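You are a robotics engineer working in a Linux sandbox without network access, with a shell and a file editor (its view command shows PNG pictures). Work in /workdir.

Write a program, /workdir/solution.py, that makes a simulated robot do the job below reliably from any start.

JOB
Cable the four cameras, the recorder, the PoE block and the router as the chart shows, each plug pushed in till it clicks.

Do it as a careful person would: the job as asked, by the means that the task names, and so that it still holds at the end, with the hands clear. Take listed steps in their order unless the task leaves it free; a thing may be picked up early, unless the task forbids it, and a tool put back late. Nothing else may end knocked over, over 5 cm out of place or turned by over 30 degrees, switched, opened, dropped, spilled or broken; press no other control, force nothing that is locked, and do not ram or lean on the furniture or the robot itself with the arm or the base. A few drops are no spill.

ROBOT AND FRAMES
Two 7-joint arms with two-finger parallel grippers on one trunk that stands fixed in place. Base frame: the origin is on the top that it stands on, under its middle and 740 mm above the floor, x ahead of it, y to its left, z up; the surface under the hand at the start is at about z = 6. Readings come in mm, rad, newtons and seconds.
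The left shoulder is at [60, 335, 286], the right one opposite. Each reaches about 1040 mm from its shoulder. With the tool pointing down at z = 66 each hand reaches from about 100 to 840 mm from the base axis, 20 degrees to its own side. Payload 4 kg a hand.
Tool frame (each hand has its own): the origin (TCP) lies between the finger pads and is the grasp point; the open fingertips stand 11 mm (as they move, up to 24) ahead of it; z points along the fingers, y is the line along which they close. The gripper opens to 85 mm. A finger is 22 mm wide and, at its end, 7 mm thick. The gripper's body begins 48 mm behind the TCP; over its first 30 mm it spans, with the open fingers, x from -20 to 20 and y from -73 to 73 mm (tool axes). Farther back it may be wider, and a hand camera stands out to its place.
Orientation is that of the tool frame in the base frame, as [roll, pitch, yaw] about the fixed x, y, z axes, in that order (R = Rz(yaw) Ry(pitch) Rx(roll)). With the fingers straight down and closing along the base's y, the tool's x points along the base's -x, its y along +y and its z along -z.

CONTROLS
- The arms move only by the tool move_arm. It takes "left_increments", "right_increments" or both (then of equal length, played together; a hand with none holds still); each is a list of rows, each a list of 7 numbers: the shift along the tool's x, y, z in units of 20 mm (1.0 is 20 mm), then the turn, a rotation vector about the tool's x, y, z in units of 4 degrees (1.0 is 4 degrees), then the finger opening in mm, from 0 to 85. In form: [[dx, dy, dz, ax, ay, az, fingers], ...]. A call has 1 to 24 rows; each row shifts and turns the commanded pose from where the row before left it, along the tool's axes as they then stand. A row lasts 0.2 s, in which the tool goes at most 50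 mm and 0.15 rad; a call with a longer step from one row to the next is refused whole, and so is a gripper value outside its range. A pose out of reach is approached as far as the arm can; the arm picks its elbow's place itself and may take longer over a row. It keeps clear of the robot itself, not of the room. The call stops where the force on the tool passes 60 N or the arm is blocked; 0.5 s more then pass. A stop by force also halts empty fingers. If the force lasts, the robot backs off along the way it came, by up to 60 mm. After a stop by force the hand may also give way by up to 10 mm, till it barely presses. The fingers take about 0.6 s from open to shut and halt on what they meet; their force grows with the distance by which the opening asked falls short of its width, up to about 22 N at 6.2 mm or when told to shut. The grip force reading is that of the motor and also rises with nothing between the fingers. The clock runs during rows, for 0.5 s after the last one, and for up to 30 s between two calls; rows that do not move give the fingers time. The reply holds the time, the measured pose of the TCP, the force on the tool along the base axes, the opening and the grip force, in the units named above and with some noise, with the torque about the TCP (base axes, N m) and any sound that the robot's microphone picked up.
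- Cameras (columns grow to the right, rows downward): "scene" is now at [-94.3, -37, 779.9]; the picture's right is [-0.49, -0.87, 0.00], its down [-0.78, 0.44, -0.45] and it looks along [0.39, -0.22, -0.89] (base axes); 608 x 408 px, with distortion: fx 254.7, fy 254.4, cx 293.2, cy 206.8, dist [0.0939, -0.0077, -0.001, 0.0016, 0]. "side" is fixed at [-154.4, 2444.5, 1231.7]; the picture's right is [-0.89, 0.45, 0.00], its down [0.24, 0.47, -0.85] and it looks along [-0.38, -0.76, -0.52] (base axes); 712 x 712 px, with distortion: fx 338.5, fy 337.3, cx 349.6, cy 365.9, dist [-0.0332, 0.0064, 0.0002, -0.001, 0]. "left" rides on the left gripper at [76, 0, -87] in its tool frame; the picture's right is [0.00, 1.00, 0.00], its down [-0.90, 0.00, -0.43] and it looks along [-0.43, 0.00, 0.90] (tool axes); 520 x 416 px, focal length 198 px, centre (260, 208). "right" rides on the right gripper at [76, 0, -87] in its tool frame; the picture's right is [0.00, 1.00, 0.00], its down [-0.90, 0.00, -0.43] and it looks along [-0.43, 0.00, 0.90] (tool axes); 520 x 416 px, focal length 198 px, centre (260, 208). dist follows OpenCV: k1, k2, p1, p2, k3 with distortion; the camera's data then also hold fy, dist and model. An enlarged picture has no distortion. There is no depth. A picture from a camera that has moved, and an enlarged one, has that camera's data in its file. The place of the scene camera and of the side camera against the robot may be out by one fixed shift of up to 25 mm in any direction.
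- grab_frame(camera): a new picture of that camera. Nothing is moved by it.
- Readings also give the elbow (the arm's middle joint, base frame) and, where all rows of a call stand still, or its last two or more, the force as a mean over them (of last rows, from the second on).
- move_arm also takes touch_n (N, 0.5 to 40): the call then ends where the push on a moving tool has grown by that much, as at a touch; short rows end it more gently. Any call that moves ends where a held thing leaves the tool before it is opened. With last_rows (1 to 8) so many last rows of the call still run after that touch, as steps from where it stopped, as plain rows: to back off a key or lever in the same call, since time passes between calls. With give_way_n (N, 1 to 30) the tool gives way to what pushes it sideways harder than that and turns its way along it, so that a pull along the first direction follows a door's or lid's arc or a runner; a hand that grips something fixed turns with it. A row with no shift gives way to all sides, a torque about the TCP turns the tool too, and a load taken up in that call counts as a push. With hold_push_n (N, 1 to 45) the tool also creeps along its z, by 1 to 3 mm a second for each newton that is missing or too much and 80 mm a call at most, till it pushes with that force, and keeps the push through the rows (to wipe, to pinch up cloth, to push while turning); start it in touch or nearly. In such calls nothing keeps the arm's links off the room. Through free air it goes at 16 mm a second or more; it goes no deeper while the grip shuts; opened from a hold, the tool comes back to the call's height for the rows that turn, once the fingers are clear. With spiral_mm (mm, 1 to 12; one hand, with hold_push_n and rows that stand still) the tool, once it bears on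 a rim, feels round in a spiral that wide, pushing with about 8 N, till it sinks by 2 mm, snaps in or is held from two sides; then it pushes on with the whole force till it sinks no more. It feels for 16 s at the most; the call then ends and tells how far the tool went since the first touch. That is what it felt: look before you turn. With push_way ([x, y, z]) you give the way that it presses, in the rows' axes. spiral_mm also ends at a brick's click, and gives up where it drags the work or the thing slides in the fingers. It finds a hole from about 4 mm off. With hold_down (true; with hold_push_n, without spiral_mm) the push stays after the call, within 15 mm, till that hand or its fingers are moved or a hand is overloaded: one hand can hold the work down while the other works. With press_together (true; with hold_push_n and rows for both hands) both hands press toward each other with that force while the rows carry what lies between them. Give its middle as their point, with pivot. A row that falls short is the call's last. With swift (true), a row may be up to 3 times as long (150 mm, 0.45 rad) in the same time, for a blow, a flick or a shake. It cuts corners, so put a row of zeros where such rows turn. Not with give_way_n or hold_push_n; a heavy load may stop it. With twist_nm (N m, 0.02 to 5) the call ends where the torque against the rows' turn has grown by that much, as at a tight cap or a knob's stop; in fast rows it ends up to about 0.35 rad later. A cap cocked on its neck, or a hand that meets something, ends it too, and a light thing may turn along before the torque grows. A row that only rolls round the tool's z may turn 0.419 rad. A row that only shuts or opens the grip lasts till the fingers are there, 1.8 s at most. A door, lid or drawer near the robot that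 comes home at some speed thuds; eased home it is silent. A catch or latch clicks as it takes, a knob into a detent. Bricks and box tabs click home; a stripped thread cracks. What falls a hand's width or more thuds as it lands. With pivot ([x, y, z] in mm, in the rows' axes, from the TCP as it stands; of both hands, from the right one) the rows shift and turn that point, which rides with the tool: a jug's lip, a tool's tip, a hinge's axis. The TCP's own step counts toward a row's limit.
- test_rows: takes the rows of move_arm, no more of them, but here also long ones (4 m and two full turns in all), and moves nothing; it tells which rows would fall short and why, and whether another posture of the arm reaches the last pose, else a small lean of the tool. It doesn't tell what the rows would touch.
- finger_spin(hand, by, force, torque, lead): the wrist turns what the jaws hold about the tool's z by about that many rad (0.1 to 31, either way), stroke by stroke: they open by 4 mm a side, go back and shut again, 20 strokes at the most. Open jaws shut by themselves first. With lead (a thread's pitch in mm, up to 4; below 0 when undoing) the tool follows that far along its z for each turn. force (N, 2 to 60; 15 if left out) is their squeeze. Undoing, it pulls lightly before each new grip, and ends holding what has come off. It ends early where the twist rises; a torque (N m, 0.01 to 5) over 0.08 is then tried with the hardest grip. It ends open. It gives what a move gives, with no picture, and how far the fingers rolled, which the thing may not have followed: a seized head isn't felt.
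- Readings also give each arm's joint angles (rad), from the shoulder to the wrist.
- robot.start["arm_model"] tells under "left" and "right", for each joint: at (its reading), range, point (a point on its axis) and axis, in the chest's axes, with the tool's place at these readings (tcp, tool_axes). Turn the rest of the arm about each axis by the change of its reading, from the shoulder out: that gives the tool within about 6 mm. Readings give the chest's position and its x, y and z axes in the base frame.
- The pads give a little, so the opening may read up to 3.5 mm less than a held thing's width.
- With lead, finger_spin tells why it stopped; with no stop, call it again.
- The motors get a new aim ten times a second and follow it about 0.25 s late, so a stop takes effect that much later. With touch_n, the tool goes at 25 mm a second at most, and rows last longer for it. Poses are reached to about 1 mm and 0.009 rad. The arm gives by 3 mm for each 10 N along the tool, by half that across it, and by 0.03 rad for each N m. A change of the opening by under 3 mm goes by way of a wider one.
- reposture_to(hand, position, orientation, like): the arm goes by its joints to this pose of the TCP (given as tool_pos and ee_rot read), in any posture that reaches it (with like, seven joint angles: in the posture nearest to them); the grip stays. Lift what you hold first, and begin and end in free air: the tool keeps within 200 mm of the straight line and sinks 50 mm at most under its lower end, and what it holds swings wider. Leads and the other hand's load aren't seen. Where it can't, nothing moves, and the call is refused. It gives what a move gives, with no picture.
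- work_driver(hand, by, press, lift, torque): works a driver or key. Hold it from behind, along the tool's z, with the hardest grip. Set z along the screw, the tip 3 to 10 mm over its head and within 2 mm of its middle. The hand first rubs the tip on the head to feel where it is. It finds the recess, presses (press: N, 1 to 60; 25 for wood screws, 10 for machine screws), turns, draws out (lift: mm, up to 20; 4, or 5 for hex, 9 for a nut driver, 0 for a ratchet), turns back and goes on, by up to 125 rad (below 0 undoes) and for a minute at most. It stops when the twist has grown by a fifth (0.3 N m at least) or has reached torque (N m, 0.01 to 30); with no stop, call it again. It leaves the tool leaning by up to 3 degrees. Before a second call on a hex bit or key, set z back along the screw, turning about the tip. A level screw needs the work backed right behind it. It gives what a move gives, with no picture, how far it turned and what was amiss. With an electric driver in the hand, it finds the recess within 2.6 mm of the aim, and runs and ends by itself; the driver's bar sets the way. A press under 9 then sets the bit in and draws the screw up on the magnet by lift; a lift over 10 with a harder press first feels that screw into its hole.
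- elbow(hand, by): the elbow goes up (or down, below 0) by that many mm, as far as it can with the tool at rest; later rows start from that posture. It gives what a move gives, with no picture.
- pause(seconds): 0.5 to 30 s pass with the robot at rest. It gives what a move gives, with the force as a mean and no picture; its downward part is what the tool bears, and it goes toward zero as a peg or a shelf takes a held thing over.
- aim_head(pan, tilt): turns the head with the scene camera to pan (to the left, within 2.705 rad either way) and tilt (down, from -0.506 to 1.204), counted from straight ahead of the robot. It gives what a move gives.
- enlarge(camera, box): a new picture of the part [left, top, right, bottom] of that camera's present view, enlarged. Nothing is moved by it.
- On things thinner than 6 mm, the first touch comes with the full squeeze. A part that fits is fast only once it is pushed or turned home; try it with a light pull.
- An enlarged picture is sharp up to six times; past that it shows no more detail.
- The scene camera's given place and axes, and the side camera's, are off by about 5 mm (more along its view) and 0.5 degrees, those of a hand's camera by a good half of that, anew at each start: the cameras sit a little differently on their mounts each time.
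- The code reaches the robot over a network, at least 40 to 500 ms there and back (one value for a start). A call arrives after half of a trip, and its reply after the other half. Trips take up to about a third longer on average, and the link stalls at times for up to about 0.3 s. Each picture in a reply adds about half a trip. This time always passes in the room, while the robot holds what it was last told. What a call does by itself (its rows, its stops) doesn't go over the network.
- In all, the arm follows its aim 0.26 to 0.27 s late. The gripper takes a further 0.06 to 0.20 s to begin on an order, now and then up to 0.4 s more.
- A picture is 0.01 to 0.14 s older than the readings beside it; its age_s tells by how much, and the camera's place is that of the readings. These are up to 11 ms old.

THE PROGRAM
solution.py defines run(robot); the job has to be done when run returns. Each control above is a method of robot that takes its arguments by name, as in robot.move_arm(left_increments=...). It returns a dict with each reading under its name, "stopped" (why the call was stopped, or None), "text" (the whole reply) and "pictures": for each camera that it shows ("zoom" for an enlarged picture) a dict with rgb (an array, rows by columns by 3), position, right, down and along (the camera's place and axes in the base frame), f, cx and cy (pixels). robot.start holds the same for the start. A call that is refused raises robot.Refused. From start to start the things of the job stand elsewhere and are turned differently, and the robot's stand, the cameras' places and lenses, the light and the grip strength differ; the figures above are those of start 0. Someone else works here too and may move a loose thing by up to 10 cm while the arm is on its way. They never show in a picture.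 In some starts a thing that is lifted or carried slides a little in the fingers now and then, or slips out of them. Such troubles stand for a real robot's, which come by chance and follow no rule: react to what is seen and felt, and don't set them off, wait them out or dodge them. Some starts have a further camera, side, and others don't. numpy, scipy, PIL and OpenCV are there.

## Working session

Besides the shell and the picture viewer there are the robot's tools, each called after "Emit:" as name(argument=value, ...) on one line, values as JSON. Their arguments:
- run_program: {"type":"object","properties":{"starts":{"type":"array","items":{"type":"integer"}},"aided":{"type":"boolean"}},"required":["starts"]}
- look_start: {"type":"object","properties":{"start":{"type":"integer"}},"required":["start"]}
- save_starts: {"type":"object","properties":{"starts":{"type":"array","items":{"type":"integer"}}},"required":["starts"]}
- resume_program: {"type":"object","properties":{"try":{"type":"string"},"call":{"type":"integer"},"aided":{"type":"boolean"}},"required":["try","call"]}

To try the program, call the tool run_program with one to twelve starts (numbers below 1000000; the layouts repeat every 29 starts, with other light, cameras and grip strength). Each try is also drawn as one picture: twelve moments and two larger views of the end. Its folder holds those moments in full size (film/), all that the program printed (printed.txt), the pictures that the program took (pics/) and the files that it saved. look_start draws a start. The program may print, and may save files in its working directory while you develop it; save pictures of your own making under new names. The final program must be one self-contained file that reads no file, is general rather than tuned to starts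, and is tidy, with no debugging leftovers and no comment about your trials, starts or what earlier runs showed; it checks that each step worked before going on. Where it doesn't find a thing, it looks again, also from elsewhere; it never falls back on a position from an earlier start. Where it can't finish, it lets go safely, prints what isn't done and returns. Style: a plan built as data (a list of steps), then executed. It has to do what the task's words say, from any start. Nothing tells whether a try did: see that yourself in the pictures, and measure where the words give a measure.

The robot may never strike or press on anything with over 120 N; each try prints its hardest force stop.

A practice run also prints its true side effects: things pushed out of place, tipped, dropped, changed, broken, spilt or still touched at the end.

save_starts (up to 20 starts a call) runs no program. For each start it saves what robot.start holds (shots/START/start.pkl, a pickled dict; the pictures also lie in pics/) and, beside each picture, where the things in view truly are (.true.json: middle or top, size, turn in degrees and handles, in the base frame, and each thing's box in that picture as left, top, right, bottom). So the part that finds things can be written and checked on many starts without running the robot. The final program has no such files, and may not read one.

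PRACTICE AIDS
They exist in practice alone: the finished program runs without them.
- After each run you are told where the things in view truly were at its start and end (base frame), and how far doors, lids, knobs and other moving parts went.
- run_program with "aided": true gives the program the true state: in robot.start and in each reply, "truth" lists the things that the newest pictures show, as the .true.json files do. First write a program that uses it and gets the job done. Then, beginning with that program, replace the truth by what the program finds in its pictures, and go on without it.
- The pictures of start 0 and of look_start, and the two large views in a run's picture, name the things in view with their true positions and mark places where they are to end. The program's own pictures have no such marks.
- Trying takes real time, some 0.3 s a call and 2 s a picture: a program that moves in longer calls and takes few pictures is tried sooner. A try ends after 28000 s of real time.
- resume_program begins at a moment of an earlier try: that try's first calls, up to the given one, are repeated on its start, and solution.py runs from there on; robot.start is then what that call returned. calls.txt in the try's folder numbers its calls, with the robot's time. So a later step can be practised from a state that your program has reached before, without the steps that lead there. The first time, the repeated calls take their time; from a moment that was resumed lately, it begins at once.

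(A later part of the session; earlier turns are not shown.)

```bash
cd /workdir; cat src/c_things.py src/c_plugs.py src/c_sockets.py src/e_scene.py
```

```text
# ---------------------------------------------------------------- the things on the bench
# The row of devices has its origin on the bench, under the recorder's port PoE 1.

RECORDER_TOP = 41.2
RECORDER_MARKS = np.array([[3.5, y, RECORDER_TOP] for y in (0, -32, -64, -96, -160)])

ROW = (Pattern()
       .panel((0, 152), (-184, 24), RECORDER_TOP, -BRIGHT, 12)
       .panel((0, 92), (-317, -209), 34.0, BRIGHT, 10)
       .panel((0, 80), (-453, -341), 34.0, BLUE - BRIGHT, 10))

MARKS = Pattern()
for mark in RECORDER_MARKS:
    MARKS.panel((mark[0] - 2.1, mark[0] + 2.1), (mark[1] - 1.6, mark[1] + 1.6), RECORDER_TOP, BRIGHT, 1.0)

PORTS = {'camera A': (0, 204, 14.2), 'recorder PoE 1': (0, 0, 16.2), 'recorder PoE 2': (0, -32, 16.2),
         'recorder PoE 3': (0, -64, 16.2), 'recorder LAN': (0, -160, 16.2), 'router 1': (0, -232, 16.2),
         'router 2': (0, -264, 16.2), 'PoE block uplink': (0, -366, 16.2), 'PoE block 1': (0, -404, 16.2),
         'camera D': (0, -530, 14.2)}
OPENING = Pattern().panel(0, (-6.3, 6.3), (-4.1, 7.0), -BRIGHT, 1.0)

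# What stands about the row and has to be kept clear of: a box's lowest and highest corner, and a radius around it.
FAR = 2000
OBSTACLES = np.array([
    (-FAR, -FAR, -FAR, FAR, -640, FAR, 0),    # side wall
    (340, -FAR, -FAR, FAR, FAR, FAR, 0),      # back wall
    (-FAR, -FAR, -FAR, FAR, FAR, 0, 0),       # bench
    (195, -520, 0, FAR, 0, 360, 0),           # chart
    (183, 26, 74, FAR, 157, 124, 8),          # bullet cameras: bodies and feet
    (200, 18, 0, FAR, 165, 74, 0),
    (65, 204, 0, 65, 204, 15, 43),            # dome camera A: foot, ball and port
    (65, 204, 0, 65, 204, 59, 34),
    (0, 192, 0, 30, 216, 27, 0),
    (65, -530, 0, 65, -530, 15, 43),          # dome camera D
    (65, -530, 0, 65, -530, 59, 34),
    (0, -542, 0, 30, -518, 27, 0),
    (0, -455, 0, 152, 24, 42, 0),             # recorder, router and PoE block
    (20, 385, 0, FAR, FAR, 330, 0),           # the neighbouring job's chart
], float)


def room_at(points):
    """How far points in the row's frame are from the nearest obstacle."""
    points = np.asarray(points)[..., None, :]
    outside = np.maximum(np.maximum(OBSTACLES[:, :3] - points, points - OBSTACLES[:, 3:6]), 0)
    return (np.linalg.norm(outside, axis=-1) - OBSTACLES[:, 6]).min(-1)


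def find_row(views):
    """The row's pose, roughly, from wide views."""
    places = np.array([(x, y, 0, 0, 0, 0) for x in range(250, 560, 6) for y in range(-250, 360, 6)], float)
    best = places[ROW.scores(views, Pose(), places, 8.0).argmax()]
    return ROW.fit(views, Pose(best[:3]), (10, 10, 0, 0, 0, 5), (5.0, 2.5))[0]


def find_marks(view, row, slack):
    """The white marks over the recorder's ports that the view shows, and their pixels."""
    steps = np.arange(-slack, slack + 0.1, 1.1)
    changes = np.array([(x, y, z, 0, 0, 0) for x in steps for y in steps for z in 0.7 * steps[::3]])
    best = changes[np.argsort(-MARKS.scores([view], row, changes, 1.2))[:3]]
    pose, score = max((MARKS.fit([view], MARKS.changed(row, change), (2, 2, 2, 0, 0, 1.5), (1.0, 0.8), 96) for change in best),
                      key=lambda entry: entry[1])
    marks, pixels = [], []
    for mark in RECORDER_MARKS:
        centre = pose(mark)
        for _ in range(2):
            plan = Plan(centre[:2] - 3.2, centre[:2] + 3.25, centre[2], 0.1)
            light = view.sample(view.rgb, plan.points).mean(-1)
            dark, bright = np.percentile(light, [25, 90])
            weight = np.clip((light - dark) / (bright - dark + 1), 0.3, 0.7) - 0.3 + 1e-9
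            centre = np.tensordot(weight, plan.points, 2) / weight.sum()
        if score > 0.6 and bright > 2 * dark and np.linalg.norm(centre - pose(mark)) < 1.2 and view.shows(plan.points).all():
            marks.append(mark)
            pixels.append(view.project(centre))
    note('marks', pose, score, len(marks))  #dev
    return np.reshape(marks, (-1, 3)), np.reshape(pixels, (-1, 2))


def calibrate(views, row):
    """How the camera really sits on its mount, and the row's pose, from views of the recorder's marks."""
    def unpack(v):
        return Pose(v[:3], Rotation.from_rotvec(np.radians(v[3:6])).as_matrix()), Pose.at(v[6:9], v[9])

    def misses(v):
        correction, pose = unpack(v)
        rows = [v[:3] / (3, 3, 5), v[3:6] / 0.3, v[8:9] / 0.2]
        for view, (marks, pixels) in zip(views, sightings):
            view.camera = view.tool * CAMERA * correction
            rows.append((view.project(pose(marks)) - pixels).ravel() / 0.2)
        return np.concatenate(rows)

    values = [0] * 6 + [*row.p, row.heading]
    for slack in (22, 3.3):
        sightings = [find_marks(view, unpack(values)[1], slack) for view in views]
        values = least_squares(misses, values, loss='soft_l1').x
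        miss = np.percentile(np.abs(misses(values)), 90) * 0.2
        note('calibration', values, miss)  #dev
    if miss > 1.2 or sum(len(marks) >= 3 for marks, _ in sightings) < len(views) - 1:
        raise Trouble("the recorder's marks weren't seen well")
    return unpack(values)


# ---------------------------------------------------------------- the leads
# A plug's origin is in its middle.

TIP, SEATED = 22.3, 12.5   # the plug's tip, and how far that goes into a port
BOOT = -3.5                # the middle of the block that the fingers hold

# Each lead's colour against the bench's, as logarithms of red, green and blue, and the cue for its edges.
Colour = namedtuple('Colour', 'tint cue')
COLOURS = {'white': Colour((0.37, 0.34, 0.29), 2 * BRIGHT),
           'black': Colour((-1.0, -1.03, -1.06), -BRIGHT),
           'red': Colour((0.06, -0.78, -0.85), np.array([0.8, -0.4, -0.4])),
           'orange': Colour((0.25, -0.28, -0.79), np.array([0.7, 0.0, -0.7])),
           'pink': Colour((0.33, -0.11, 0.01), np.array([1.6, -1.2, -0.4])),
           'purple': Colour((-0.35, -0.67, -0.14), np.array([0.2, -1.4, 1.2]))}
SHADES = (0, -0.25, -0.45)   # the bench itself, and shadows on it


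def with_latch(pattern, spacing):
    pattern.edge((22.4, -2.6, 5.3), (22.4, 2.6, 5.3), -X, Z, BRIGHT, spacing / 2)
    for side in (1, -1):
        pattern.edge((12.3, side * 2.93, 5.5), (22, side * 2.93, 5.2), -side * Y, Z, BRIGHT, spacing)
        pattern.edge((11.9, side * 1.9, 5.6), (11.9, side * 2.7, 5.6), X, Z, BRIGHT, spacing / 2)
        pattern.edge((3.5, side * 1.6, 7.6), (11.5, side * 1.6, 5.9), -side * Y, Z, BRIGHT, spacing)
    return pattern.edge((2.7, -1.3, 7.6), (2.7, 1.3, 7.6), X, Z, BRIGHT, spacing / 3)


def with_ribs(pattern, cue, spacing):
    for side in (1, -1):
        pattern.edge((-11, side * 5.1, 0), (-22, side * 3.5, 0), -side * Y, Z, cue, spacing)
        pattern.edge((-25, side * 2.35, 0), (-33, side * 2.35, 0), -side * Y, Z, cue, spacing)
    return pattern


def boot_pattern(colour, spacing, half_width=6.6, top=4.8):
    """A plug's coloured part, which looks much the same whichever way up it lies."""
    cue, pattern = COLOURS[colour].cue, Pattern()
    for side in (1, -1):
        pattern.edge((-7.5, side * half_width, top - 1.5), (3, side * half_width, top - 1.5), -side * Y, Z, cue, spacing * 0.7)
        pattern.edge((3.3, side * (half_width - 2), top), (3.3, side * (half_width - 0.6), top), -X, Z, cue, spacing / 4)
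    return with_ribs(pattern, cue, spacing)


def plug_pattern(colour, spacing):
    return with_latch(boot_pattern(colour, spacing), spacing)


def held_pattern(colour):
    """What shows of a plug between the fingers, where its boot lies in their shade."""
    pattern = with_ribs(with_latch(Pattern(), 1.0), COLOURS[colour].cue, 2.5)
    for side in (1, -1):
        pattern.edge((3.3, side * 2.5, 4.8), (3.3, side * 5.0, 4.8), -X, Z, -BRIGHT, 0.6)
    return pattern


def lead_masks(view, plan):
    """Where on the plan each colour shows."""
    logs, shown = plan.of(view)
    coarse = max(1, round(1.5 / plan.grain))
    levels = np.clip((logs[::coarse, ::coarse] - 2.3) * 75, 0, 255).astype(np.uint8)
    bench = cv2.resize(cv2.medianBlur(levels, 41), logs.shape[1::-1]) / 75 + 2.3
    tints = {name: colour.tint for name, colour in COLOURS.items()}
    tints['black'] = np.log(0.28 + 17 / np.exp(bench))   # it stands out less where the bench is dim
    offs = [logs - bench - tint for tint in (*SHADES, *tints.values())]
    misfits = [off.var(-1) / 0.06 ** 2 + off.mean(-1) ** 2 / 0.2 ** 2 for off in offs]
    nearest = np.argmin(misfits, 0)
    masks = {name: (nearest == index) & shown for index, name in enumerate(COLOURS, len(SHADES))}
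    gleams = ndimage.binary_closing(masks['black'], iterations=round(2 / plan.grain))
    masks['black'] |= gleams & (nearest > 0) & (nearest < len(SHADES))
    return masks


def find_plugs(view, plan, mask, colour):
    """(score, pose) for each plug of that colour that lies on the plan, the plainest first."""
    solid = ndimage.binary_fill_holes(ndimage.binary_closing(mask, iterations=2))
    width = ndimage.distance_transform_edt(solid) * plan.grain
    peaks = np.argwhere((width == ndimage.maximum_filter(width, round(11 / plan.grain))) & (width > 3.5) & (width < 10))
    pattern, tried, found = plug_pattern(colour, 2.0), [], []
    for peak in sorted(peaks, key=lambda cell: -width[tuple(cell)]):
        middle = plan.points[tuple(peak)]
        if len(tried) == 8 or any(np.linalg.norm(middle - other) < 7 for other in tried):
            continue
        tried.append(middle)
        guesses = [Pose.at(middle, heading).ahead(-BOOT) for heading in range(0, 360, 10)]
        guesses.sort(key=lambda pose: -pattern.scores([view], pose, np.zeros((1, 6)), 2.0)[0])
        other = next(pose for pose in guesses if abs(wrapped(pose.heading - guesses[0].heading)) > 35)
        found.append(max((pattern.fit([view], guess, (11, 4, 0, 0, 0, 15), (1.8, 1.1), 128)[::-1]
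                          for guess in (guesses[0], other)), key=lambda entry: entry[0]))
    plugs = []
    for score, pose in sorted(found, key=lambda entry: -entry[0]):
        flanks = min(plan.value(solid, pose(grid((-8, 1), y))).mean() for y in ((3, 6), (-5, -2)))
        cable = plan.value(solid, pose(grid((-40, -12), (-1, 2)))).mean()
        apart = all((np.abs(other.inverse()(pose(BOOT * X))[:2]) > (36, 8)).any() for _, other in plugs)
        if score > 0.3 and flanks > (0.3 if score > 0.5 else 0.55) and cable > 0.4 and apart:
            plugs.append((score, pose))
    return plugs


# ---------------------------------------------------------------- the bullet cameras' loose sockets
# A socket's origin is in its face, on the line along which a plug goes in.

SOCKETS = {'camera B': 131.5, 'camera C': 51}   # where along the row their cables leave the cameras' feet
FEET, CABLE = 235, 226                          # how far back those are, and how far a socket reaches from there
SOCKET_AXIS = 8.6
LABEL = np.array([11.6, 0, 11.2])
SOCKET = (Pattern()
          .panel((LABEL[0] - 7.5, LABEL[0] + 7.5), (-7.5, 7.5), LABEL[2], YELLOW, 1.2)
          .edge((3, -8, 10.6), (3, 8, 10.6), X, Z, BRIGHT, 1.0))
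NOTCH = (Pattern()   # the top of its opening, with the slot for the latch
         .panel(0, (-1.9, 1.9), (5.3, 7.2), -BRIGHT, 0.5, '+lr')
         .edge((0, 3.6, 4.1), (0, 5.5, 4.1), -Z, -X, -BRIGHT, 0.4)
         .edge((0, -3.6, 4.1), (0, -5.5, 4.1), -Z, -X, -BRIGHT, 0.4))


def yellow(tints):
    return (tints @ YELLOW > 0.55) & (tints[..., 0] - tints[..., 1] < 0.33)


def label_mask(view, plan):
    logs, shown = plan.of(view)
    return yellow(logs - np.median(logs[shown], 0)) & shown


def letter_on(view, socket):
    """B has a bar across its middle, where C is open."""
    def shade(x, y):
        return view.sample(view.logs(), socket(LABEL + np.stack(np.meshgrid(x, y, [0]), -1)[:, :, 0]))[..., :2].mean()
    paper, stem = shade([-4, 0, 4], [-5.5, 5.5]), shade([-2, 0, 2], [1.6, 2.2])
    note('letter', paper, stem, shade([0, 0.4, 0.8], [-1.4, -0.6, 0.2]))  #dev
    return 'B' if shade([0, 0.4, 0.8], [-1.4, -0.6, 0.2]) < (paper + stem) / 2 else 'C'


def find_sockets(view, row):
    """The poses of the sockets that lie with their labels up, by their cameras' names."""
    plan = Plan(row.p[:2] + (-70, -20), row.p[:2] + (200, 182), SOCKET_AXIS + LABEL[2], 0.5)
    patches, count = ndimage.label(ndimage.binary_fill_holes(ndimage.binary_closing(label_mask(view, plan), iterations=2)))
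    found = []
    for index in range(1, count + 1):
        points = plan.points[patches == index]
        if 90 < len(points) * plan.grain ** 2 < 400:
            guesses = [Pose.at(points.mean(0), heading).ahead(*-LABEL) for heading in range(0, 360, 10)]
            guess = max(guesses, key=lambda pose: SOCKET.scores([view], pose, np.zeros((1, 6)), 1.5)[0] + 0.15 * pose.R[0, 0])
            pose, score = SOCKET.fit([view], guess, (2, 2, 0, 35, 0, 8), (1.5, 0.8), 128)
            pose = Pose.at(pose(LABEL), pose.heading).ahead(*-LABEL)
            note('socket', row.inverse() * pose, score)  #dev
            if score > 0.35:
                found.append((score, letter_on(view, pose), pose))
    return {f'camera {letter}': pose for _, letter, pose in sorted(found, key=lambda entry: entry[0])}


# ---------------------------------------------------------------- what lies on the bench

PLAIN = 0.4   # a lower score may not be a plug at all


class Scene:
    """The leads that one view from above shows within a rectangle."""

    def __init__(self, view, row, low, high, grain):
        self.view, self.row, self.plan, self.unions = view, row, Plan(low, high, 5.0, grain), {}
        spots = row.inverse()(self.plan.points)
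        self.open = (room_at(spots + 20 * Z) > 2) & (spots[..., 1] > -622) & (spots[..., 1] < 345) & view.shows(self.plan.points)
        self.masks = {name: mask & self.open for name, mask in lead_masks(view, self.plan).items()}
        self.masks['white'] &= spots[..., 0] < -3   # farther back lie the cameras' own white cables
        shaded = self.room(but='black', edges=False) < 8   # the deep shadow beside a lead looks like the black one
        cores = self.without_specks(self.masks['black'] & ~shaded)
        self.masks['black'] = ndimage.binary_dilation(cores, iterations=round(12 / grain), mask=self.masks['black'])

    def taken(self, colours):
        """Where one of those leads lies."""
        colours, size = frozenset(colours), max(2, round(2 / self.plan.grain))
        if colours not in self.unions:
            self.unions[colours] = ndimage.binary_opening(np.any([self.masks[colour] for colour in colours], 0), np.ones((size, size)))
        return self.unions[colours]

    def without_specks(self, mask):
        patches, _ = ndimage.label(mask, np.ones((3, 3)))
        return mask & (np.bincount(patches.ravel())[patches] * self.plan.grain ** 2 > 150)

    def lead(self, colour):
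        return self.without_specks(self.taken([colour]))

    def room(self, but, edges=True):
        """How far each spot is from the other leads, and from the edges of the open bench."""
        return ndimage.distance_transform_edt(~self.taken(set(COLOURS) - {but}) & (self.open | (not edges))) * self.plan.grain

    def covered(self, pose, x, y, but=None):
        """How many square mm of a rectangle about the pose lie on leads."""
        return self.plan.value(self.taken(set(COLOURS) - {but}), pose(grid(x, y))).sum()

    def plugs(self, colour):
        """(score, pose) for each plug of that colour that isn't in a port, the plainest first."""
        found = find_plugs(self.view, self.plan, self.masks[colour], colour)
        return [(score, plug) for score, plug in found if not self.in_port(plug)]

    def in_port(self, plug):
        for port in PORTS.values():
            boot = self.view.cast(self.row(port - (TIP - SEATED - BOOT) * X), 5)
            if np.linalg.norm(boot - plug(BOOT * X)) < 9 and abs(wrapped(plug.heading - self.row.heading)) < 20:
                return True
        bench = np.median(self.view.sample(self.view.logs(), self.plan.points[::10, ::10]), (0, 1))
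        label = plug.at_height(SOCKET_AXIS + LABEL[2])(grid((15, 27), (-6, 7)))
        return yellow(self.view.sample(self.view.logs(), label[None]) - bench).mean() > 0.25

    def is_empty(self, port, colour):
        """Whether the port is in view, and no plug of that colour stands out of it."""
        spots = self.view.cast(port.ahead(-21, 0, 3).p, 5) + grid((-7, 8), (-3, 4))
        return self.plan.value(self.open, spots).min() > 0.5 and self.plan.value(self.masks[colour], spots).mean() < 0.1

    def offset(self, colour, plug):
        """How far to the plug's left the bulk of its lead lies."""
        points = self.plan.points[self.lead(colour)]
        return plug.inverse()(points)[:, 1].sum() / max(1, len(points))

    def cable_ends(self, colour):
        """Poses at the ends of what shows of a lead, facing outwards."""
        points, ends = self.plan.points[self.lead(colour)][::5], []
        outwards = [point - points[np.linalg.norm(points - point, axis=1) < 45].mean(0) for point in points]
        for point, out in sorted(zip(points, outwards), key=lambda entry: -np.linalg.norm(entry[1])):
            if np.linalg.norm(out) > 14 and all(np.linalg.norm(point - end.p) > 35 for end in ends):
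                ends.append(Pose.at(point, np.degrees(np.arctan2(out[1], out[0]))))
        return ends

    def lying_on(self, colour):
        """For each other lead, how many square mm of it lie in the breaks of this one."""
        size = round(12 / self.plan.grain)
        own, bridged = self.lead(colour).astype(np.uint8), np.zeros_like(self.open)
        for heading in range(0, 180, 15):
            reach = np.round(size * turn(Z, heading)[:2, 0]).astype(int)
            line = cv2.line(np.zeros((2 * size + 1,) * 2, np.uint8), (size - reach).tolist(), (size + reach).tolist(), 1)
            bridged |= cv2.morphologyEx(own, cv2.MORPH_CLOSE, line) > 0
        return {other: (bridged & self.lead(other)).sum() * self.plan.grain ** 2 for other in COLOURS if other != colour}

    def trace(self, colour, plug):
        """Poses along the cable behind a plug, 5 mm apart and facing the plug."""
        middle = ndimage.gaussian_filter(self.masks[colour].astype(np.float32), 2 / self.plan.grain)
        poses = [plug.level().ahead(-22)]
        while len(poses) < 24:
            ways = [poses[-1] * Pose.at((0, 0, 0), bend) for bend in (0, -4, 4, -8, 8, -13, 13, -19, 19)]
            scores = [self.plan.value(middle, way(np.outer([-4, -7, -10, -14, -18], X))).mean() for way in ways]
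            if max(scores) < 0.2:
                break
            poses.append(ways[np.argmax(scores)].ahead(-5))
        return poses[1:]
```

```bash
cd /workdir; cat src/d_arm.py src/f_holds.py
```

```text
# ---------------------------------------------------------------- the arms

FRAME, FOCAL = np.array([520, 416]), 198.2
HAND_BALLS = np.array([[76, 0, -87, 25], [-30, 0, -120, 25], [45, 0, -165, 25], [0, 0, -125, 40],
                       [0, 38, -55, 22], [0, -38, -55, 22], [0, 20, -20, 15], [0, -20, -20, 15],
                       [0, 10, 10, 11], [0, -10, 10, 11]], float)
MAST_BALLS = np.array([[-z / 9, 0, z, 45] for z in range(0, 800, 60)], float)


def link_balls(*joints):
    """Balls (x, y, z, radius) along the links from joint to joint."""
    joints = np.broadcast_arrays(*joints)
    points = np.concatenate([np.linspace(a, b, 7, axis=-2)[..., 1:, :] for a, b in zip(joints, joints[1:])], -2)
    return np.concatenate([points, np.full_like(points[..., :1], 46)], -1)


def hand_balls(tool):
    return np.column_stack([tool(HAND_BALLS[:, :3]), HAND_BALLS[:, 3]])


def gap_between(balls, others):
    """The least gap from each set of balls to the others."""
    gaps = (cdist(balls[..., :3].reshape(-1, 3), others[:, :3]) - others[:, 3]).min(1)
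    return (gaps.reshape(balls.shape[:-1]) - balls[..., 3]).min(-1)


def shoulder_freedom(q):
    """Where this is small, the elbow is hard to foresee."""
    return np.hypot(np.sin(q[..., 1]), np.cos(q[..., 2]))


def stations_of(route):
    return [route[0], *(step for start, goal in zip(route, route[1:]) for step in start.towards(goal, 40, 7))]


STEERING, NO_WAY = 1.5, 1e4   # the costs of swinging the elbow aside, and of what cannot be done


def tolls(rooms, least):
    """The cost of postures with those kinds of room."""
    return (10 * np.exp(-np.maximum(rooms, -10) / 6) + NO_WAY * (rooms < least)).sum(0)


class Course:
    """For each posture that an arm can have at each station of its way, what the rest of the way costs."""

    def __init__(self, arm, stations, other, joints=None):
        postures, elbows = arm.chain.postures(stations)
        self.stations, self.postures = stations, postures.reshape(len(stations), -1, 7)
        rooms = arm.rooms(postures, elbows, stations, other).reshape(-1, *self.postures.shape[:2])
        least = 5 if joints is None else np.minimum(0, rooms[:, :1, self.nearest(0, joints), None] - 3)
        own_costs = tolls(rooms, least) + np.tile(0.2 * SWIVELS ** 2 + 30 * (SWIVELS / SWIVELS[-1]) ** 16, 4)
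        own_costs += 5 * ndimage.gaussian_filter1d((own_costs >= NO_WAY) * 1.0, 1.5)   # the elbow may stray a little
        apart = np.abs(np.subtract.outer(*[np.arange(rooms.shape[2])] * 2))
        steering = STEERING * (apart > 0) + 0.05 * apart
        self.leeway, self.costs, self.aims = rooms[0], np.zeros_like(own_costs), np.zeros(own_costs.shape, int)
        next_postures, next_costs = self.postures[-1], 6 * own_costs[-1]   # the arm stays a while at the end
        for i in reversed(range(len(stations))):
            jumps, barred = cdist(self.postures[i], next_postures), own_costs[i] >= NO_WAY
            breaks = (np.abs(np.diff(self.postures[i], axis=0)).max(1) > 1) | barred[1:] | barred[:-1]
            parts = np.cumsum(np.append(0, breaks | (stations[i].p[2] < 80)))
            options = next_costs[jumps.argmin(1)] + NO_WAY * (jumps.min(1) > 1.2) + steering + NO_WAY * (parts[:, None] != parts)
            self.aims[i], self.costs[i] = options.argmin(1), own_costs[i] + options.min(1)
            next_postures, next_costs = self.postures[i], self.costs[i]

    def nearest(self, index, q):
        return np.linalg.norm(self.postures[index] - q, axis=1).argmin()

    def cost(self, q):
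        return self.costs[0, self.nearest(0, q)]

    def beginnings(self):
        """The best posture to begin in, for each branch."""
        best = self.costs[0].reshape(4, -1).argmin(1) + np.arange(4) * len(SWIVELS)
        return self.postures[0, best[self.costs[0, best] < NO_WAY]]

    def steering(self, q):
        """The postures by which the elbow is to be swung aside before the arm sets out."""
        now = self.nearest(0, q)
        aim = self.aims[0, now]
        return self.postures[0, np.linspace(now, aim, 1 + (abs(aim - now) + 4) // 5).round().astype(int)[1:]]

    def free_run(self, chain, q, last):
        """The station up to which the elbow can be left to itself."""
        doubt = -10
        for index in range(1, last + 1):
            q = chain.follow(q, self.stations[index])
            now = self.nearest(index, q)
            doubt += 4 if shoulder_freedom(q) > 0.45 else 20
            strays = np.abs(self.postures[index, now] - q).max() > 0.3
            if strays or self.costs[index, now] >= NO_WAY or self.leeway[index, now] < doubt:
                return max(1, index - 1)
            if self.aims[index, now] != now:
                return index
        return last


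class Arm:
    def __init__(self, cell, name):
        self.cell, self.name = cell, name
        self.chain = Chain(cell.reply['arm_model'][name], np.array(cell.reply['chest position']))
        self.side = np.sign(self.chain.shoulder[1])
        self.opening = float(np.clip(self.reading('opening'), 0, 85))
        self.correction, self.shift = Pose(), np.zeros(3)
        self.other, self.parked = None, False
        self.rest = (350, 480, 380) if self.side > 0 else (370, -330, 380)
        self.row = None        # the row's pose by this arm's readings
        self.load = None       # the pose of what it holds, in the tool's frame
        self.aim = self.pose   # the commanded pose; the hand lands a little off it, anew with each move

    def reading(self, what):
        return np.array(self.cell.reply[f'{self.name}_{what}'], float)

    @property
    def pose(self):
        return Pose(self.reading('tool_pos'), Rotation.from_euler('xyz', self.reading('ee_rot')).as_matrix())

    @property
    def joints(self):
        return self.reading('joint angles')

    def body(self, q=None):
        points, _, tool = self.chain.forward(self.joints if q is None else q)
        return np.vstack([link_balls(*points[1:6:2], tool(-165 * Z)), hand_balls(tool)])

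    # ------------------------------------------------------------ planning

    def pedestal(self):
        return np.array([[*self.chain.shoulder[:2], z, 48] for z in range(40, 300, 60)])

    def rooms(self, q, elbows, tools, other):
        """The room (mm) of postures: of links and hand to the surroundings and to the robot, and in the joints."""
        wrists, flanges = (np.array([[tool(-back * Z)] for tool in tools]) for back in (self.chain.lengths[2], 165))
        links = link_balls(self.chain.shoulder, elbows, wrists, flanges)[:, None, :, 1:]
        hands = np.array([[[hand_balls(tool)]] for tool in tools])
        fixed, row = np.vstack([MAST_BALLS, self.other.pedestal(), other]), self.cell.row
        gaps = [FAR if row is None else (room_at(row.inverse()(balls[..., :3])) - balls[..., 3]).min(-1) for balls in (links, hands)]
        ends = np.minimum(q - self.chain.low, self.chain.high - q) * [200, 200, 200, 500, 200, 200, 200]
        return np.array(np.broadcast_arrays(
            gaps[0] - 28, 40 + 10 * gaps[1],
            np.minimum(gap_between(links, fixed), gap_between(hands, fixed)) - 10,
            np.minimum(gap_between(links[..., -7:, :], self.pedestal()), gap_between(hands, self.pedestal())) - 10,
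            ends.min(-1) - 5, np.minimum(8 + 50 * shoulder_freedom(q), 12 + 80 * np.abs(q[..., 5]))))

    def course(self, route):
        """The course from where the arm is."""
        return Course(self, stations_of([self.aim, *route]), self.other.body(), self.joints)

    def can(self, route):
        """Whether the arm has room for the route, once the other one is out of the way."""
        at_rest = self.other.chain.postures([hand_at(self.other.rest)])[0][0, 0, len(SWIVELS) // 2]
        return len(Course(self, stations_of(route), self.other.body(None if self.other.parked else at_rest)).beginnings()) > 0

    def swing(self, goal):
        """The postures on the way to the goal by the joints, and the elbow's places and the tool's poses in them."""
        postures = np.linspace(self.joints, goal, 3 + int(np.abs(goal - self.joints).max() * 6))[1:]
        states = [self.chain.forward(q) for q in postures]
        return postures, np.array([points[3] for points, _, _ in states]), [tool for _, _, tool in states]

    def swing_cost(self, goal):
        postures, elbows, tools = self.swing(goal)
        rooms = self.rooms(postures[:, None, None], elbows[:, None], tools, self.other.body())[:4]
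        return tolls(rooms, 0).sum() + NO_WAY * any(tool.p[2] < 110 for tool in tools) + 3 + 1.5 * np.abs(goal - self.joints).max()

    # ------------------------------------------------------------ moving

    def move(self, *route, mm=40, rest=0, opening=None, **options):
        """Goes along the route in straight lines, mm to a row, and rests for some rows; tells if nothing stopped it."""
        self.opening, self.parked = self.opening if opening is None else float(opening), False
        poses, rows, stopped = [self.aim], [], None
        for start, goal in zip((self.aim, *route), route):
            for step in start.towards(goal, mm, min(7.0, max(2.0, mm / 4))):
                change = poses[-1].inverse() * step
                shift = np.round(change.p / 20, 2)   # the robot takes rows to two decimals
                swing = np.round(np.degrees(Rotation.from_matrix(change.R).as_rotvec()) / 4, 2)
                rows.append([*shift.tolist(), *swing.tolist(), self.opening])
                poses.append(poses[-1] * Pose(shift * 20, Rotation.from_rotvec(np.radians(swing * 4)).as_matrix()))
        rows += [[0.0] * 6 + [self.opening]] * rest
        for first in range(0, len(rows), 24):
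            stopped = self.cell.call('move_arm', **{f'{self.name}_increments': rows[first:first + 24]}, **options)['stopped']
            if stopped:
                note('   stopped', self.name, re.sub('.*hand.: ', '', stopped)[:60], self.pose, self.reading('contact_force'))  #dev
                break
        self.aim = poses[-1]
        if stopped:
            row = re.search(r'row (\d+)', stopped)
            row = first + int(row[1]) if row else len(poses)
            touched = 'asked' in stopped and row < len(poses)
            self.aim = poses[row - 1].nearest_towards(poses[row], self.pose) if touched else self.pose
        if route:
            off = self.aim.inverse() * self.pose
            self.aim = self.aim.between(self.pose, 0.2 if np.linalg.norm(off.p) < 2.5 and angle_of(off.R) < 1.5 else 1)
        if stopped and 'left the tool' in stopped:
            self.load = None
            raise Trouble(f'the {self.name} hand lost what it held')
        return not stopped

    def nudge(self, *route, force, mm=20, opening=None):
        """Goes slowly along the route till it meets that force; tells whether it got to the end."""
        return self.move(*route, mm=mm, opening=opening, touch_n=force)

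    def grip(self, opening, rows=4):
        self.move(opening=opening, rest=rows)
        return float(self.reading('opening'))

    def steer(self, route, then=(), **options):
        """Goes along the route, swinging the elbow aside where it lacks room for that or for what comes then."""
        stations, beyond = stations_of([self.aim, *route])[1:], stations_of([route[-1], *then])[1:]
        while True:
            course = Course(self, [self.aim, *stations, *beyond], self.other.body(), self.joints)
            if course.cost(self.joints) >= NO_WAY:
                raise Trouble(f'the {self.name} arm has no room for its way')
            for q in course.steering(self.joints):
                self.reposture(course.stations[0], q)
                note('   steered', self.name, q, self.joints - q)  #dev
            if not stations:
                return True
            count = course.free_run(self.chain, self.joints, len(stations))
            if not self.move(*stations[:count], **options):
                return False
            if course.leeway[count, course.nearest(count, self.joints)] < 15: note('   LEEWAY', course.leeway[count, course.nearest(count, self.joints)], self.joints)  #dev
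            stations = stations[count:]

    def travel(self, *route, then=(), opening=None):
        """Goes through free air along the route, in a posture that also suits the poses that come then."""
        course = self.course([*route, *then])
        cost = course.cost(self.joints)
        note('   travel', self.name, route[-1], 'cost', cost)  #dev
        if cost > min(course.costs[0].min() + 15, 100):
            route = self.change_posture(route, then, min(cost, NO_WAY))
        if not self.steer(route, then, mm=41, rest=1, opening=opening) or np.linalg.norm(self.pose.p - route[-1].p) > 12:
            raise Trouble(f'the {self.name} hand did not get where it was sent')

    def change_posture(self, route, then, cost):
        """Takes a posture that costs less, over the route's start or high up, if there is one; gives the route that is left."""
        first = next((i for i, pose in enumerate(route) if np.linalg.norm((pose.p - self.aim.p)[:2]) > 3), len(route) - 1)
        aloft, risen = (470, 200 * self.side, 420), self.aim.at_height(max(self.aim.p[2], 140))
        starts = [route[first].at_height(max(route[first].p[2], z)) for z in (140, 280)] + [Pose(aloft, route[first].R)]
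        courses = [Course(self, stations_of([start, *route[first:], *then]), self.other.body()) for start in starts]
        choices = [(course.cost(q), q) for course in courses for q in course.beginnings()]
        for by_aloft in (False, True):
            if not any(rest + (40 if by_aloft else 8) < cost for rest, _ in choices):
                break
            self.steer(self.way_to(aloft) if by_aloft else [risen], mm=41)
            total, q = min(((rest + self.swing_cost(q), q) for rest, q in choices), key=lambda choice: choice[0])
            if total < min(cost, NO_WAY if by_aloft else min(rest for rest, _ in choices) + 40):
                note('   reposture', self.name, q, by_aloft, total)  #dev
                self.swing_to(q)
                return route[first:]
        return route

    def reposture(self, pose, q):
        self.cell.call('reposture_to', hand=self.name, position=pose.p.tolist(), like=q.tolist(),
                       orientation=Rotation.from_matrix(pose.R).as_euler('xyz').tolist())
        self.aim, self.parked = self.pose, False

    def swing_to(self, q, splits=3):
        """Goes to the posture by the joints, in parts where the robot refuses the whole."""
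        tools, half = self.swing(q)[2], (self.joints + q) / 2
        path = np.array([tool.p for tool in tools])
        chord = np.linspace(self.pose.p, path[-1], len(path) + 1)[1:]
        if not splits:
            return self.reposture(tools[-1], q)
        if np.linalg.norm(path - chord, axis=1).max() < 170 and path[:, 2].min() > chord[:, 2].min() - 40:
            with suppress(Trouble):
                return self.reposture(tools[-1], q)
        self.swing_to(half, splits - 1)
        self.swing_to(q, splits - 1)

    def way_to(self, point):
        """The easiest route up and to the point, with the fingers down."""
        risen, heading = self.aim.at_height(max(self.aim.p[2], 150)), wrapped(self.aim.heading + 180)
        routes = [[risen, hand_at(point, heading)] for heading in (0, -45, 45, -90, 90, heading)]
        return min(routes, key=lambda route: self.course(route).cost(self.joints))

    def park(self):
        """Goes up and out to its own side."""
        if not self.parked:
            self.travel(*self.way_to(self.rest))
            self.parked = True

    # ------------------------------------------------------------ looking

    def view(self, picture):
        return View(picture, float(self.reading('opening')), self.correction, self.shift)

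    def look(self, target, width):
        """An enlarged picture that spans about width (mm) at the target."""
        seen = (self.pose * CAMERA * self.correction).inverse()(target)
        half = np.clip(width / np.linalg.norm(seen) * FOCAL / FRAME[0], 1 / 6, 1) * FRAME / 2
        middle = np.clip(seen[:2] / max(seen[2], 1.0) * FOCAL + FRAME / 2, half, FRAME - half)
        box = np.round(np.concatenate([middle - half, middle + half])).astype(int).tolist()
        return self.view(self.cell.call('enlarge', camera=self.name, box=box)['pictures']['zoom'])

    def learn_camera(self):
        """Looks at the recorder from several sides to learn how the camera sits, and where the row is."""
        row = self.cell.row
        middle = row(RECORDER_MARKS[[0, -1]].mean(0))
        poses = [hand_at(middle + offset, heading, lean) for offset, heading, lean in (
            ((40, 80, 110), 0, 0), ((20, 0, 75), -45, 0), ((10, 0, 95), 0, 14), ((20, 0, 75), 45, 0), ((40, -80, 110), 0, 0))]
        self.travel(self.pose.at_height(max(self.pose.p[2], 220)), poses[0].at_height(220), then=poses, opening=85)
        views, offsets = [], []
        for pose in poses:
            self.travel(pose)
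            views.append(self.look(middle, 215))
            keep(views[-1], f'{self.name}_cal')  #dev
            offsets.append((self.pose * CAMERA).p - views[-1].given.p)
        self.shift = np.mean(offsets, 0)
        self.correction, self.row = calibrate([View(view.picture, 85, shift=self.shift) for view in views], row)
        self.cell.row = self.row


# ---------------------------------------------------------------- holding things

# The hand's pose in the thing's frame, the thing's width, how much higher the fingers may grip it, and the entries.
Grip = namedtuple('Grip', 'hold width slack entries')
# How awkward a way in is, the opening on the way down, and the poses through which the hand then slides to its hold.
Entry = namedtuple('Entry', 'cost opening slide', defaults=[()])

HOLDER_LEAN, JOIN_LEAN = -32, 27   # the hands that join a socket and a plug lean away from each other
LOW = 0.8                          # the height of the fingertips over the bench


def tips_at(point, lean, width):
    """The hand's pose when its fingers, shut on that width, end over the point and reach down to it."""
    return hand_at(point, 0, lean).moved(z=11 * abs(np.sin(np.radians(lean)))).ahead(z=-fingertips(width))


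def plug_hold(lean):
    """The hand's pose in a plug's frame: as low as the bench allows, and just clear of a port's face."""
    front = np.clip(5.5 + 29 * np.tan(np.radians(lean)), -1, 2.5 + max(lean, 0) / 27)
    return tips_at((front - 11 * np.cos(np.radians(lean)), 0, LOW - 5), lean, 13)


def socket_hold(lean):
    """The hand's pose in a socket's frame; all leans share the spot on which the pads press."""
    return hand_at((14, 0, 17 - SOCKET_AXIS), 0, lean).ahead(z=6.5 - fingertips(21))


def lean_of(load):
    return np.degrees(np.arctan2(load.R[2, 0], -load.R[0, 0]))


def lying(plug):
    """A plug's pose as it is gripped: flat on the bench, unless it plainly lies on something or its cable does."""
    dip = np.clip(plug.angles[1], -5, 25) * (abs(plug.angles[1]) > 5)
    return Pose.at(plug.p, plug.heading, dip).at_height(max(plug.p[2] if plug.p[2] > 7 else 5, 4 + dip / 3))


def boot_grip(scene, plug, colour, lean):
    """A grip on the plug's boot, from above or, where that is crowded, by sliding up along its cable."""
    def crowding(place, opening, weight):
        tip, finger = opening / 2 + 8, opening / 2 + 15
        return sum(share * scene.covered(place, (-12.5, 12.5), y, but=colour) for inner, outer, share in
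                   ((opening / 2 - 2, tip, weight), (tip, finger, 1 / 60)) for y in ((inner, outer), (1 - outer, 1 - inner)))

    plug, hold = lying(plug), plug_hold(lean)
    tips = hold([0, 0, fingertips(13)])
    buried = scene.covered(plug, (-17, 2), (-5, 6), but=colour) / 7
    weight = 1 / 50 if plug.p[2] > 7 else 1 / 10   # a raised plug is gripped above what it lies on
    above = min(Entry((28 - opening) / 8 + 2 * buried + crowding(plug.ahead(tips[0]), opening, weight), opening)
                for opening in (28, 23, 19))
    places = scene.trace(colour, plug)[:14]
    slide = [plug.inverse() * place * tips_at((0, 0, LOW - 5), lean, 13) for place in places]
    crossed = np.cumsum([scene.covered(place, (-2, 3), (-7, 8), but=colour) for place in places]) / 40
    entries = [Entry(2 + buried + index / 7 + crossed[index] + crowding(places[index], 11, 1 / 10), 11, slide[index::-2])
               for index in range(1, len(places), 2)]
    entries = [above, *sorted(entries, key=lambda entry: entry.cost)[:2]]
    return Grip(hold, 13, max(2, 1.3 - tips[2]), sorted(entries, key=lambda entry: entry.cost))


def cable_grip(scene, plug, colour, lean):
    """A grip on the cable behind the plug, where it lies most free; None if the cable doesn't show."""
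    def crowding(entry):
        index, place = entry
        return index + scene.covered(place, (-14, 15), (-16, 17), but=colour)

    places = scene.trace(colour, plug)[2:]
    if not places:
        return None
    _, place = min(enumerate(places), key=crowding)
    return Grip(lying(plug).inverse() * place.at_height(0) * tips_at((0, 0, LOW), lean, 5), 5, 2.5, [Entry(0, 16)])


def reach_in(arm, thing, grip, entry):
    """Brings the fingers to both sides of a thing; tells whether they got there."""
    start, *slide = [thing * pose for pose in (*entry.slide, grip.hold)]
    if not (arm.nudge(start.moved(z=32), start.moved(z=16), force=5, opening=entry.opening) and arm.nudge(start, force=3, mm=2.5)):
        note('touched', arm.pose.p - start.p)  #dev
        arm.move(arm.pose.moved(z=1.2))
    higher = max(0, arm.aim.p[2] - start.p[2])
    if higher > grip.slack or not slide:
        return higher <= grip.slack
    arm.grip(grip.width + 7, 3)
    arm.nudge(*(pose.moved(z=higher) for pose in slide), force=5, mm=5)
    note('slid in', arm.pose.p - slide[-1].p, arm.reading('contact_force'))  #dev
    keep(arm.look(thing.p, 110), 'slid')  #dev
    return np.linalg.norm(arm.pose.p - slide[-1].moved(z=higher).p) < 4.5


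def take(arm, thing, grip, shut=0):
    """Gets the fingers to a thing and shuts them on it."""
    for entry in grip.entries:
        note('entry', entry.cost, entry.opening, len(entry.slide))  #dev
        if reach_in(arm, thing, grip, entry):
            break
        arm.nudge(arm.aim.at_height((thing * grip.hold).p[2] + 32), force=8)
    else:
        raise Trouble("something lay in the fingers' way")
    width = arm.grip(shut, 5)
    note('take', arm.name, width, arm.pose.p - (thing * grip.hold).p, arm.reading('contact_force'))  #dev
    if not -2.5 < width - grip.width < grip.width / 5 + 1:
        raise Trouble('the fingers did not shut on the thing as they should')
    arm.load = arm.pose.inverse() * thing


def pick_up(arm, scene, plug, colour, grip):
    """Takes a plug just off the bench, first drawing it out from under any lead that lies across its nose."""
    take(arm, lying(plug), grip)
    drawn = lying(plug).ahead(-28 * (scene.covered(plug, (0, 30), (-9, 10), but=colour) > 12))
    carry(arm, [drawn.moved(z=2), drawn.moved(z=25)])


def see_held(arm, colour):
    """Measures how the plug sits in the fingers, and makes sure that it can go into a port like that."""
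    pattern, lean = held_pattern(colour), lean_of(arm.load)
    expected = arm.pose * Pose(arm.load.p * (1, 0, 1), hand_at((0, 0, 0), 0, lean).R.T)
    view = arm.look(expected([8, 0, 0]), 85)
    keep(view, 'held_' + colour, load=(arm.load.p, arm.load.R))  #dev
    pose, score = pattern.fit([view], expected, (7, 1.5, 2, 0, 12, 3), (1.2, 0.6))
    pose, share = pattern.refine([view], pose, expected, (3, 1, 1.5, 1, 8, 2))
    ray = expected(8 * X) - view.camera.p
    pose = pose.moved(*0.75 * ray * (ray @ (expected(8 * X) - pose(8 * X))) / (ray @ ray))   # one view hardly tells distance
    front = (pose.inverse() * arm.pose)([[-11, 0, fingertips(13)], [-11, 0, fingertips(13) - 30]])[:, 0].max()
    note('held', colour, expected.inverse() * pose, score, share, 'front', front)  #dev
    if share < 0.25 or front > TIP - SEATED - 0.5 or not 11 < arm.reading('opening') < 15.5:
        raise Trouble(f'the {colour} plug does not sit well in the fingers')
    arm.load = arm.pose.inverse() * pose
    return view


def carry(arm, way, then=None):
    """Takes what the hand holds along the way, pulling only lightly; a long way names the poses that come then."""
    route, later = ([pose * arm.load.inverse() for pose in poses] for poses in (way, then or ()))
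    if not (arm.nudge(*route, force=9) if then is None else arm.steer(route, later, mm=21, touch_n=9)):
        raise Trouble('a cable was caught on its way')


def rise(arm):
    """Lifts an empty hand clear, backing out of any cable that it has caught."""
    start = arm.aim
    for x, y in ((0, 0), (30, 0), (-30, 30), (-30, -30)):
        if arm.nudge(start.moved(x, y), start.moved(x, y).at_height(max(start.p[2], 150)), force=8):
            return
        arm.nudge(start, force=8, opening=40)


def put_down(arm, height):
    """Lowers what the hand holds until it rests; gives the height at which it does."""
    def lowered(z):
        return arm.aim.moved(z=min(0, z - (arm.pose * arm.load).p[2]))

    if arm.nudge(lowered(height + 14), force=5):
        arm.nudge(lowered(height - 1), force=2.5, mm=2.5)
    return (arm.pose * arm.load).p[2]


def let_go(arm):
    arm.grip(min(85, max(arm.opening, arm.reading('opening') + 9)))
    arm.load = None
    arm.nudge(arm.aim.moved(z=45), force=8)


# ---------------------------------------------------------------- pushing a plug in

class Port:
    """An opening for a plug; that of a held socket goes with the hand that holds it."""

    def __init__(self, pose, holder=None):
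        self.holder, self.place = holder, holder.pose.inverse() * pose if holder else pose

    @property
    def pose(self):
        return self.holder.pose * self.place if self.holder else self.place


def tip_in(arm, port):
    return (port.pose.inverse() * arm.pose * arm.load)(TIP * X)


def tip_to(arm, port, depth, y=0.0, z=0.0):
    return port.pose.ahead(depth - TIP, y, z) * arm.load.inverse()


def poke(arm, port, y, z, clicks):
    """Pushes the plug lightly against that spot of the port; tells whether it is in and has locked."""
    tip = tip_in(arm, port)
    clear = np.clip(tip[0], -4.5, 0) - 2.5
    way = [tip_to(arm, port, clear, *tip[1:]), tip_to(arm, port, clear, y, z)]
    if port.holder:   # a stop by force would make the holder give way, so the arms' own give limits this push
        arm.move(*way, tip_to(arm, port, 4, y, z), mm=2.5, rest=3)
        note('probe', np.array([y, z]), tip_in(arm, port), arm.reading('contact_force'), port.holder.reading('contact_force'))  #dev
        way = []
    if way or port.pose.R[:, 0] @ arm.reading('contact_force') > -4.5:
        arm.nudge(*way, tip_to(arm, port, SEATED + 4, y, z), force=7, mm=1.5)
        note('poke', np.array([y, z]), tip_in(arm, port), arm.reading('contact_force'), arm.cell.clicks - clicks)  #dev
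    if not 11 < arm.reading('opening') < 15.5:
        raise Trouble('the plug slipped from the fingers')
    if tip_in(arm, port)[0] > 4 and arm.cell.clicks == clicks:
        arm.nudge(tip_to(arm, port, SEATED + 6, y, z), force=13, mm=1.5)
        note('harder', tip_in(arm, port), arm.reading('contact_force'), arm.cell.clicks - clicks)  #dev
    depth, clicked = tip_in(arm, port)[0], arm.cell.clicks > clicks
    if clicked and depth > SEATED - 4:
        return True
    if (clicked or depth > 4) and not arm.nudge(tip_to(arm, port, depth - 14, y, z), force=8, mm=1.5):
        note('holds', tip_in(arm, port), arm.reading('contact_force'), arm.cell.clicks - clicks)  #dev
        arm.nudge(tip_to(arm, port, depth, y, z), force=12, mm=1.5)
        return clicked or depth > SEATED - 2.5
    return False


def push_in(arm, sight):
    """Tries the spots where the hole most likely is, till the plug clicks; sight() looks and gives the port."""
    steps, clicks = np.arange(-4, 4.1, 0.2), arm.cell.clicks
    y, z = np.meshgrid(steps, steps, indexing='ij')
    likely, untried = (1 + (y / 1.0) ** 2 + (z / 1.6) ** 2) ** -2.5, np.ones_like(y)
    for _ in range(4):
        port = sight()
        for _ in range(7):
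            best = ndimage.gaussian_filter(likely * untried, 2.5).argmax()
            if poke(arm, port, y.flat[best], z.flat[best], clicks):
                return
            _, hit_y, hit_z = tip_in(arm, port)
            untried *= 1 - 0.92 * np.exp(-((y - hit_y) / 0.65) ** 4 - ((z - hit_z) / 0.65) ** 4)
        untried **= 0.6
        arm.nudge(tip_to(arm, port, -10), force=8, mm=4)
    raise Trouble('the plug did not click')
```

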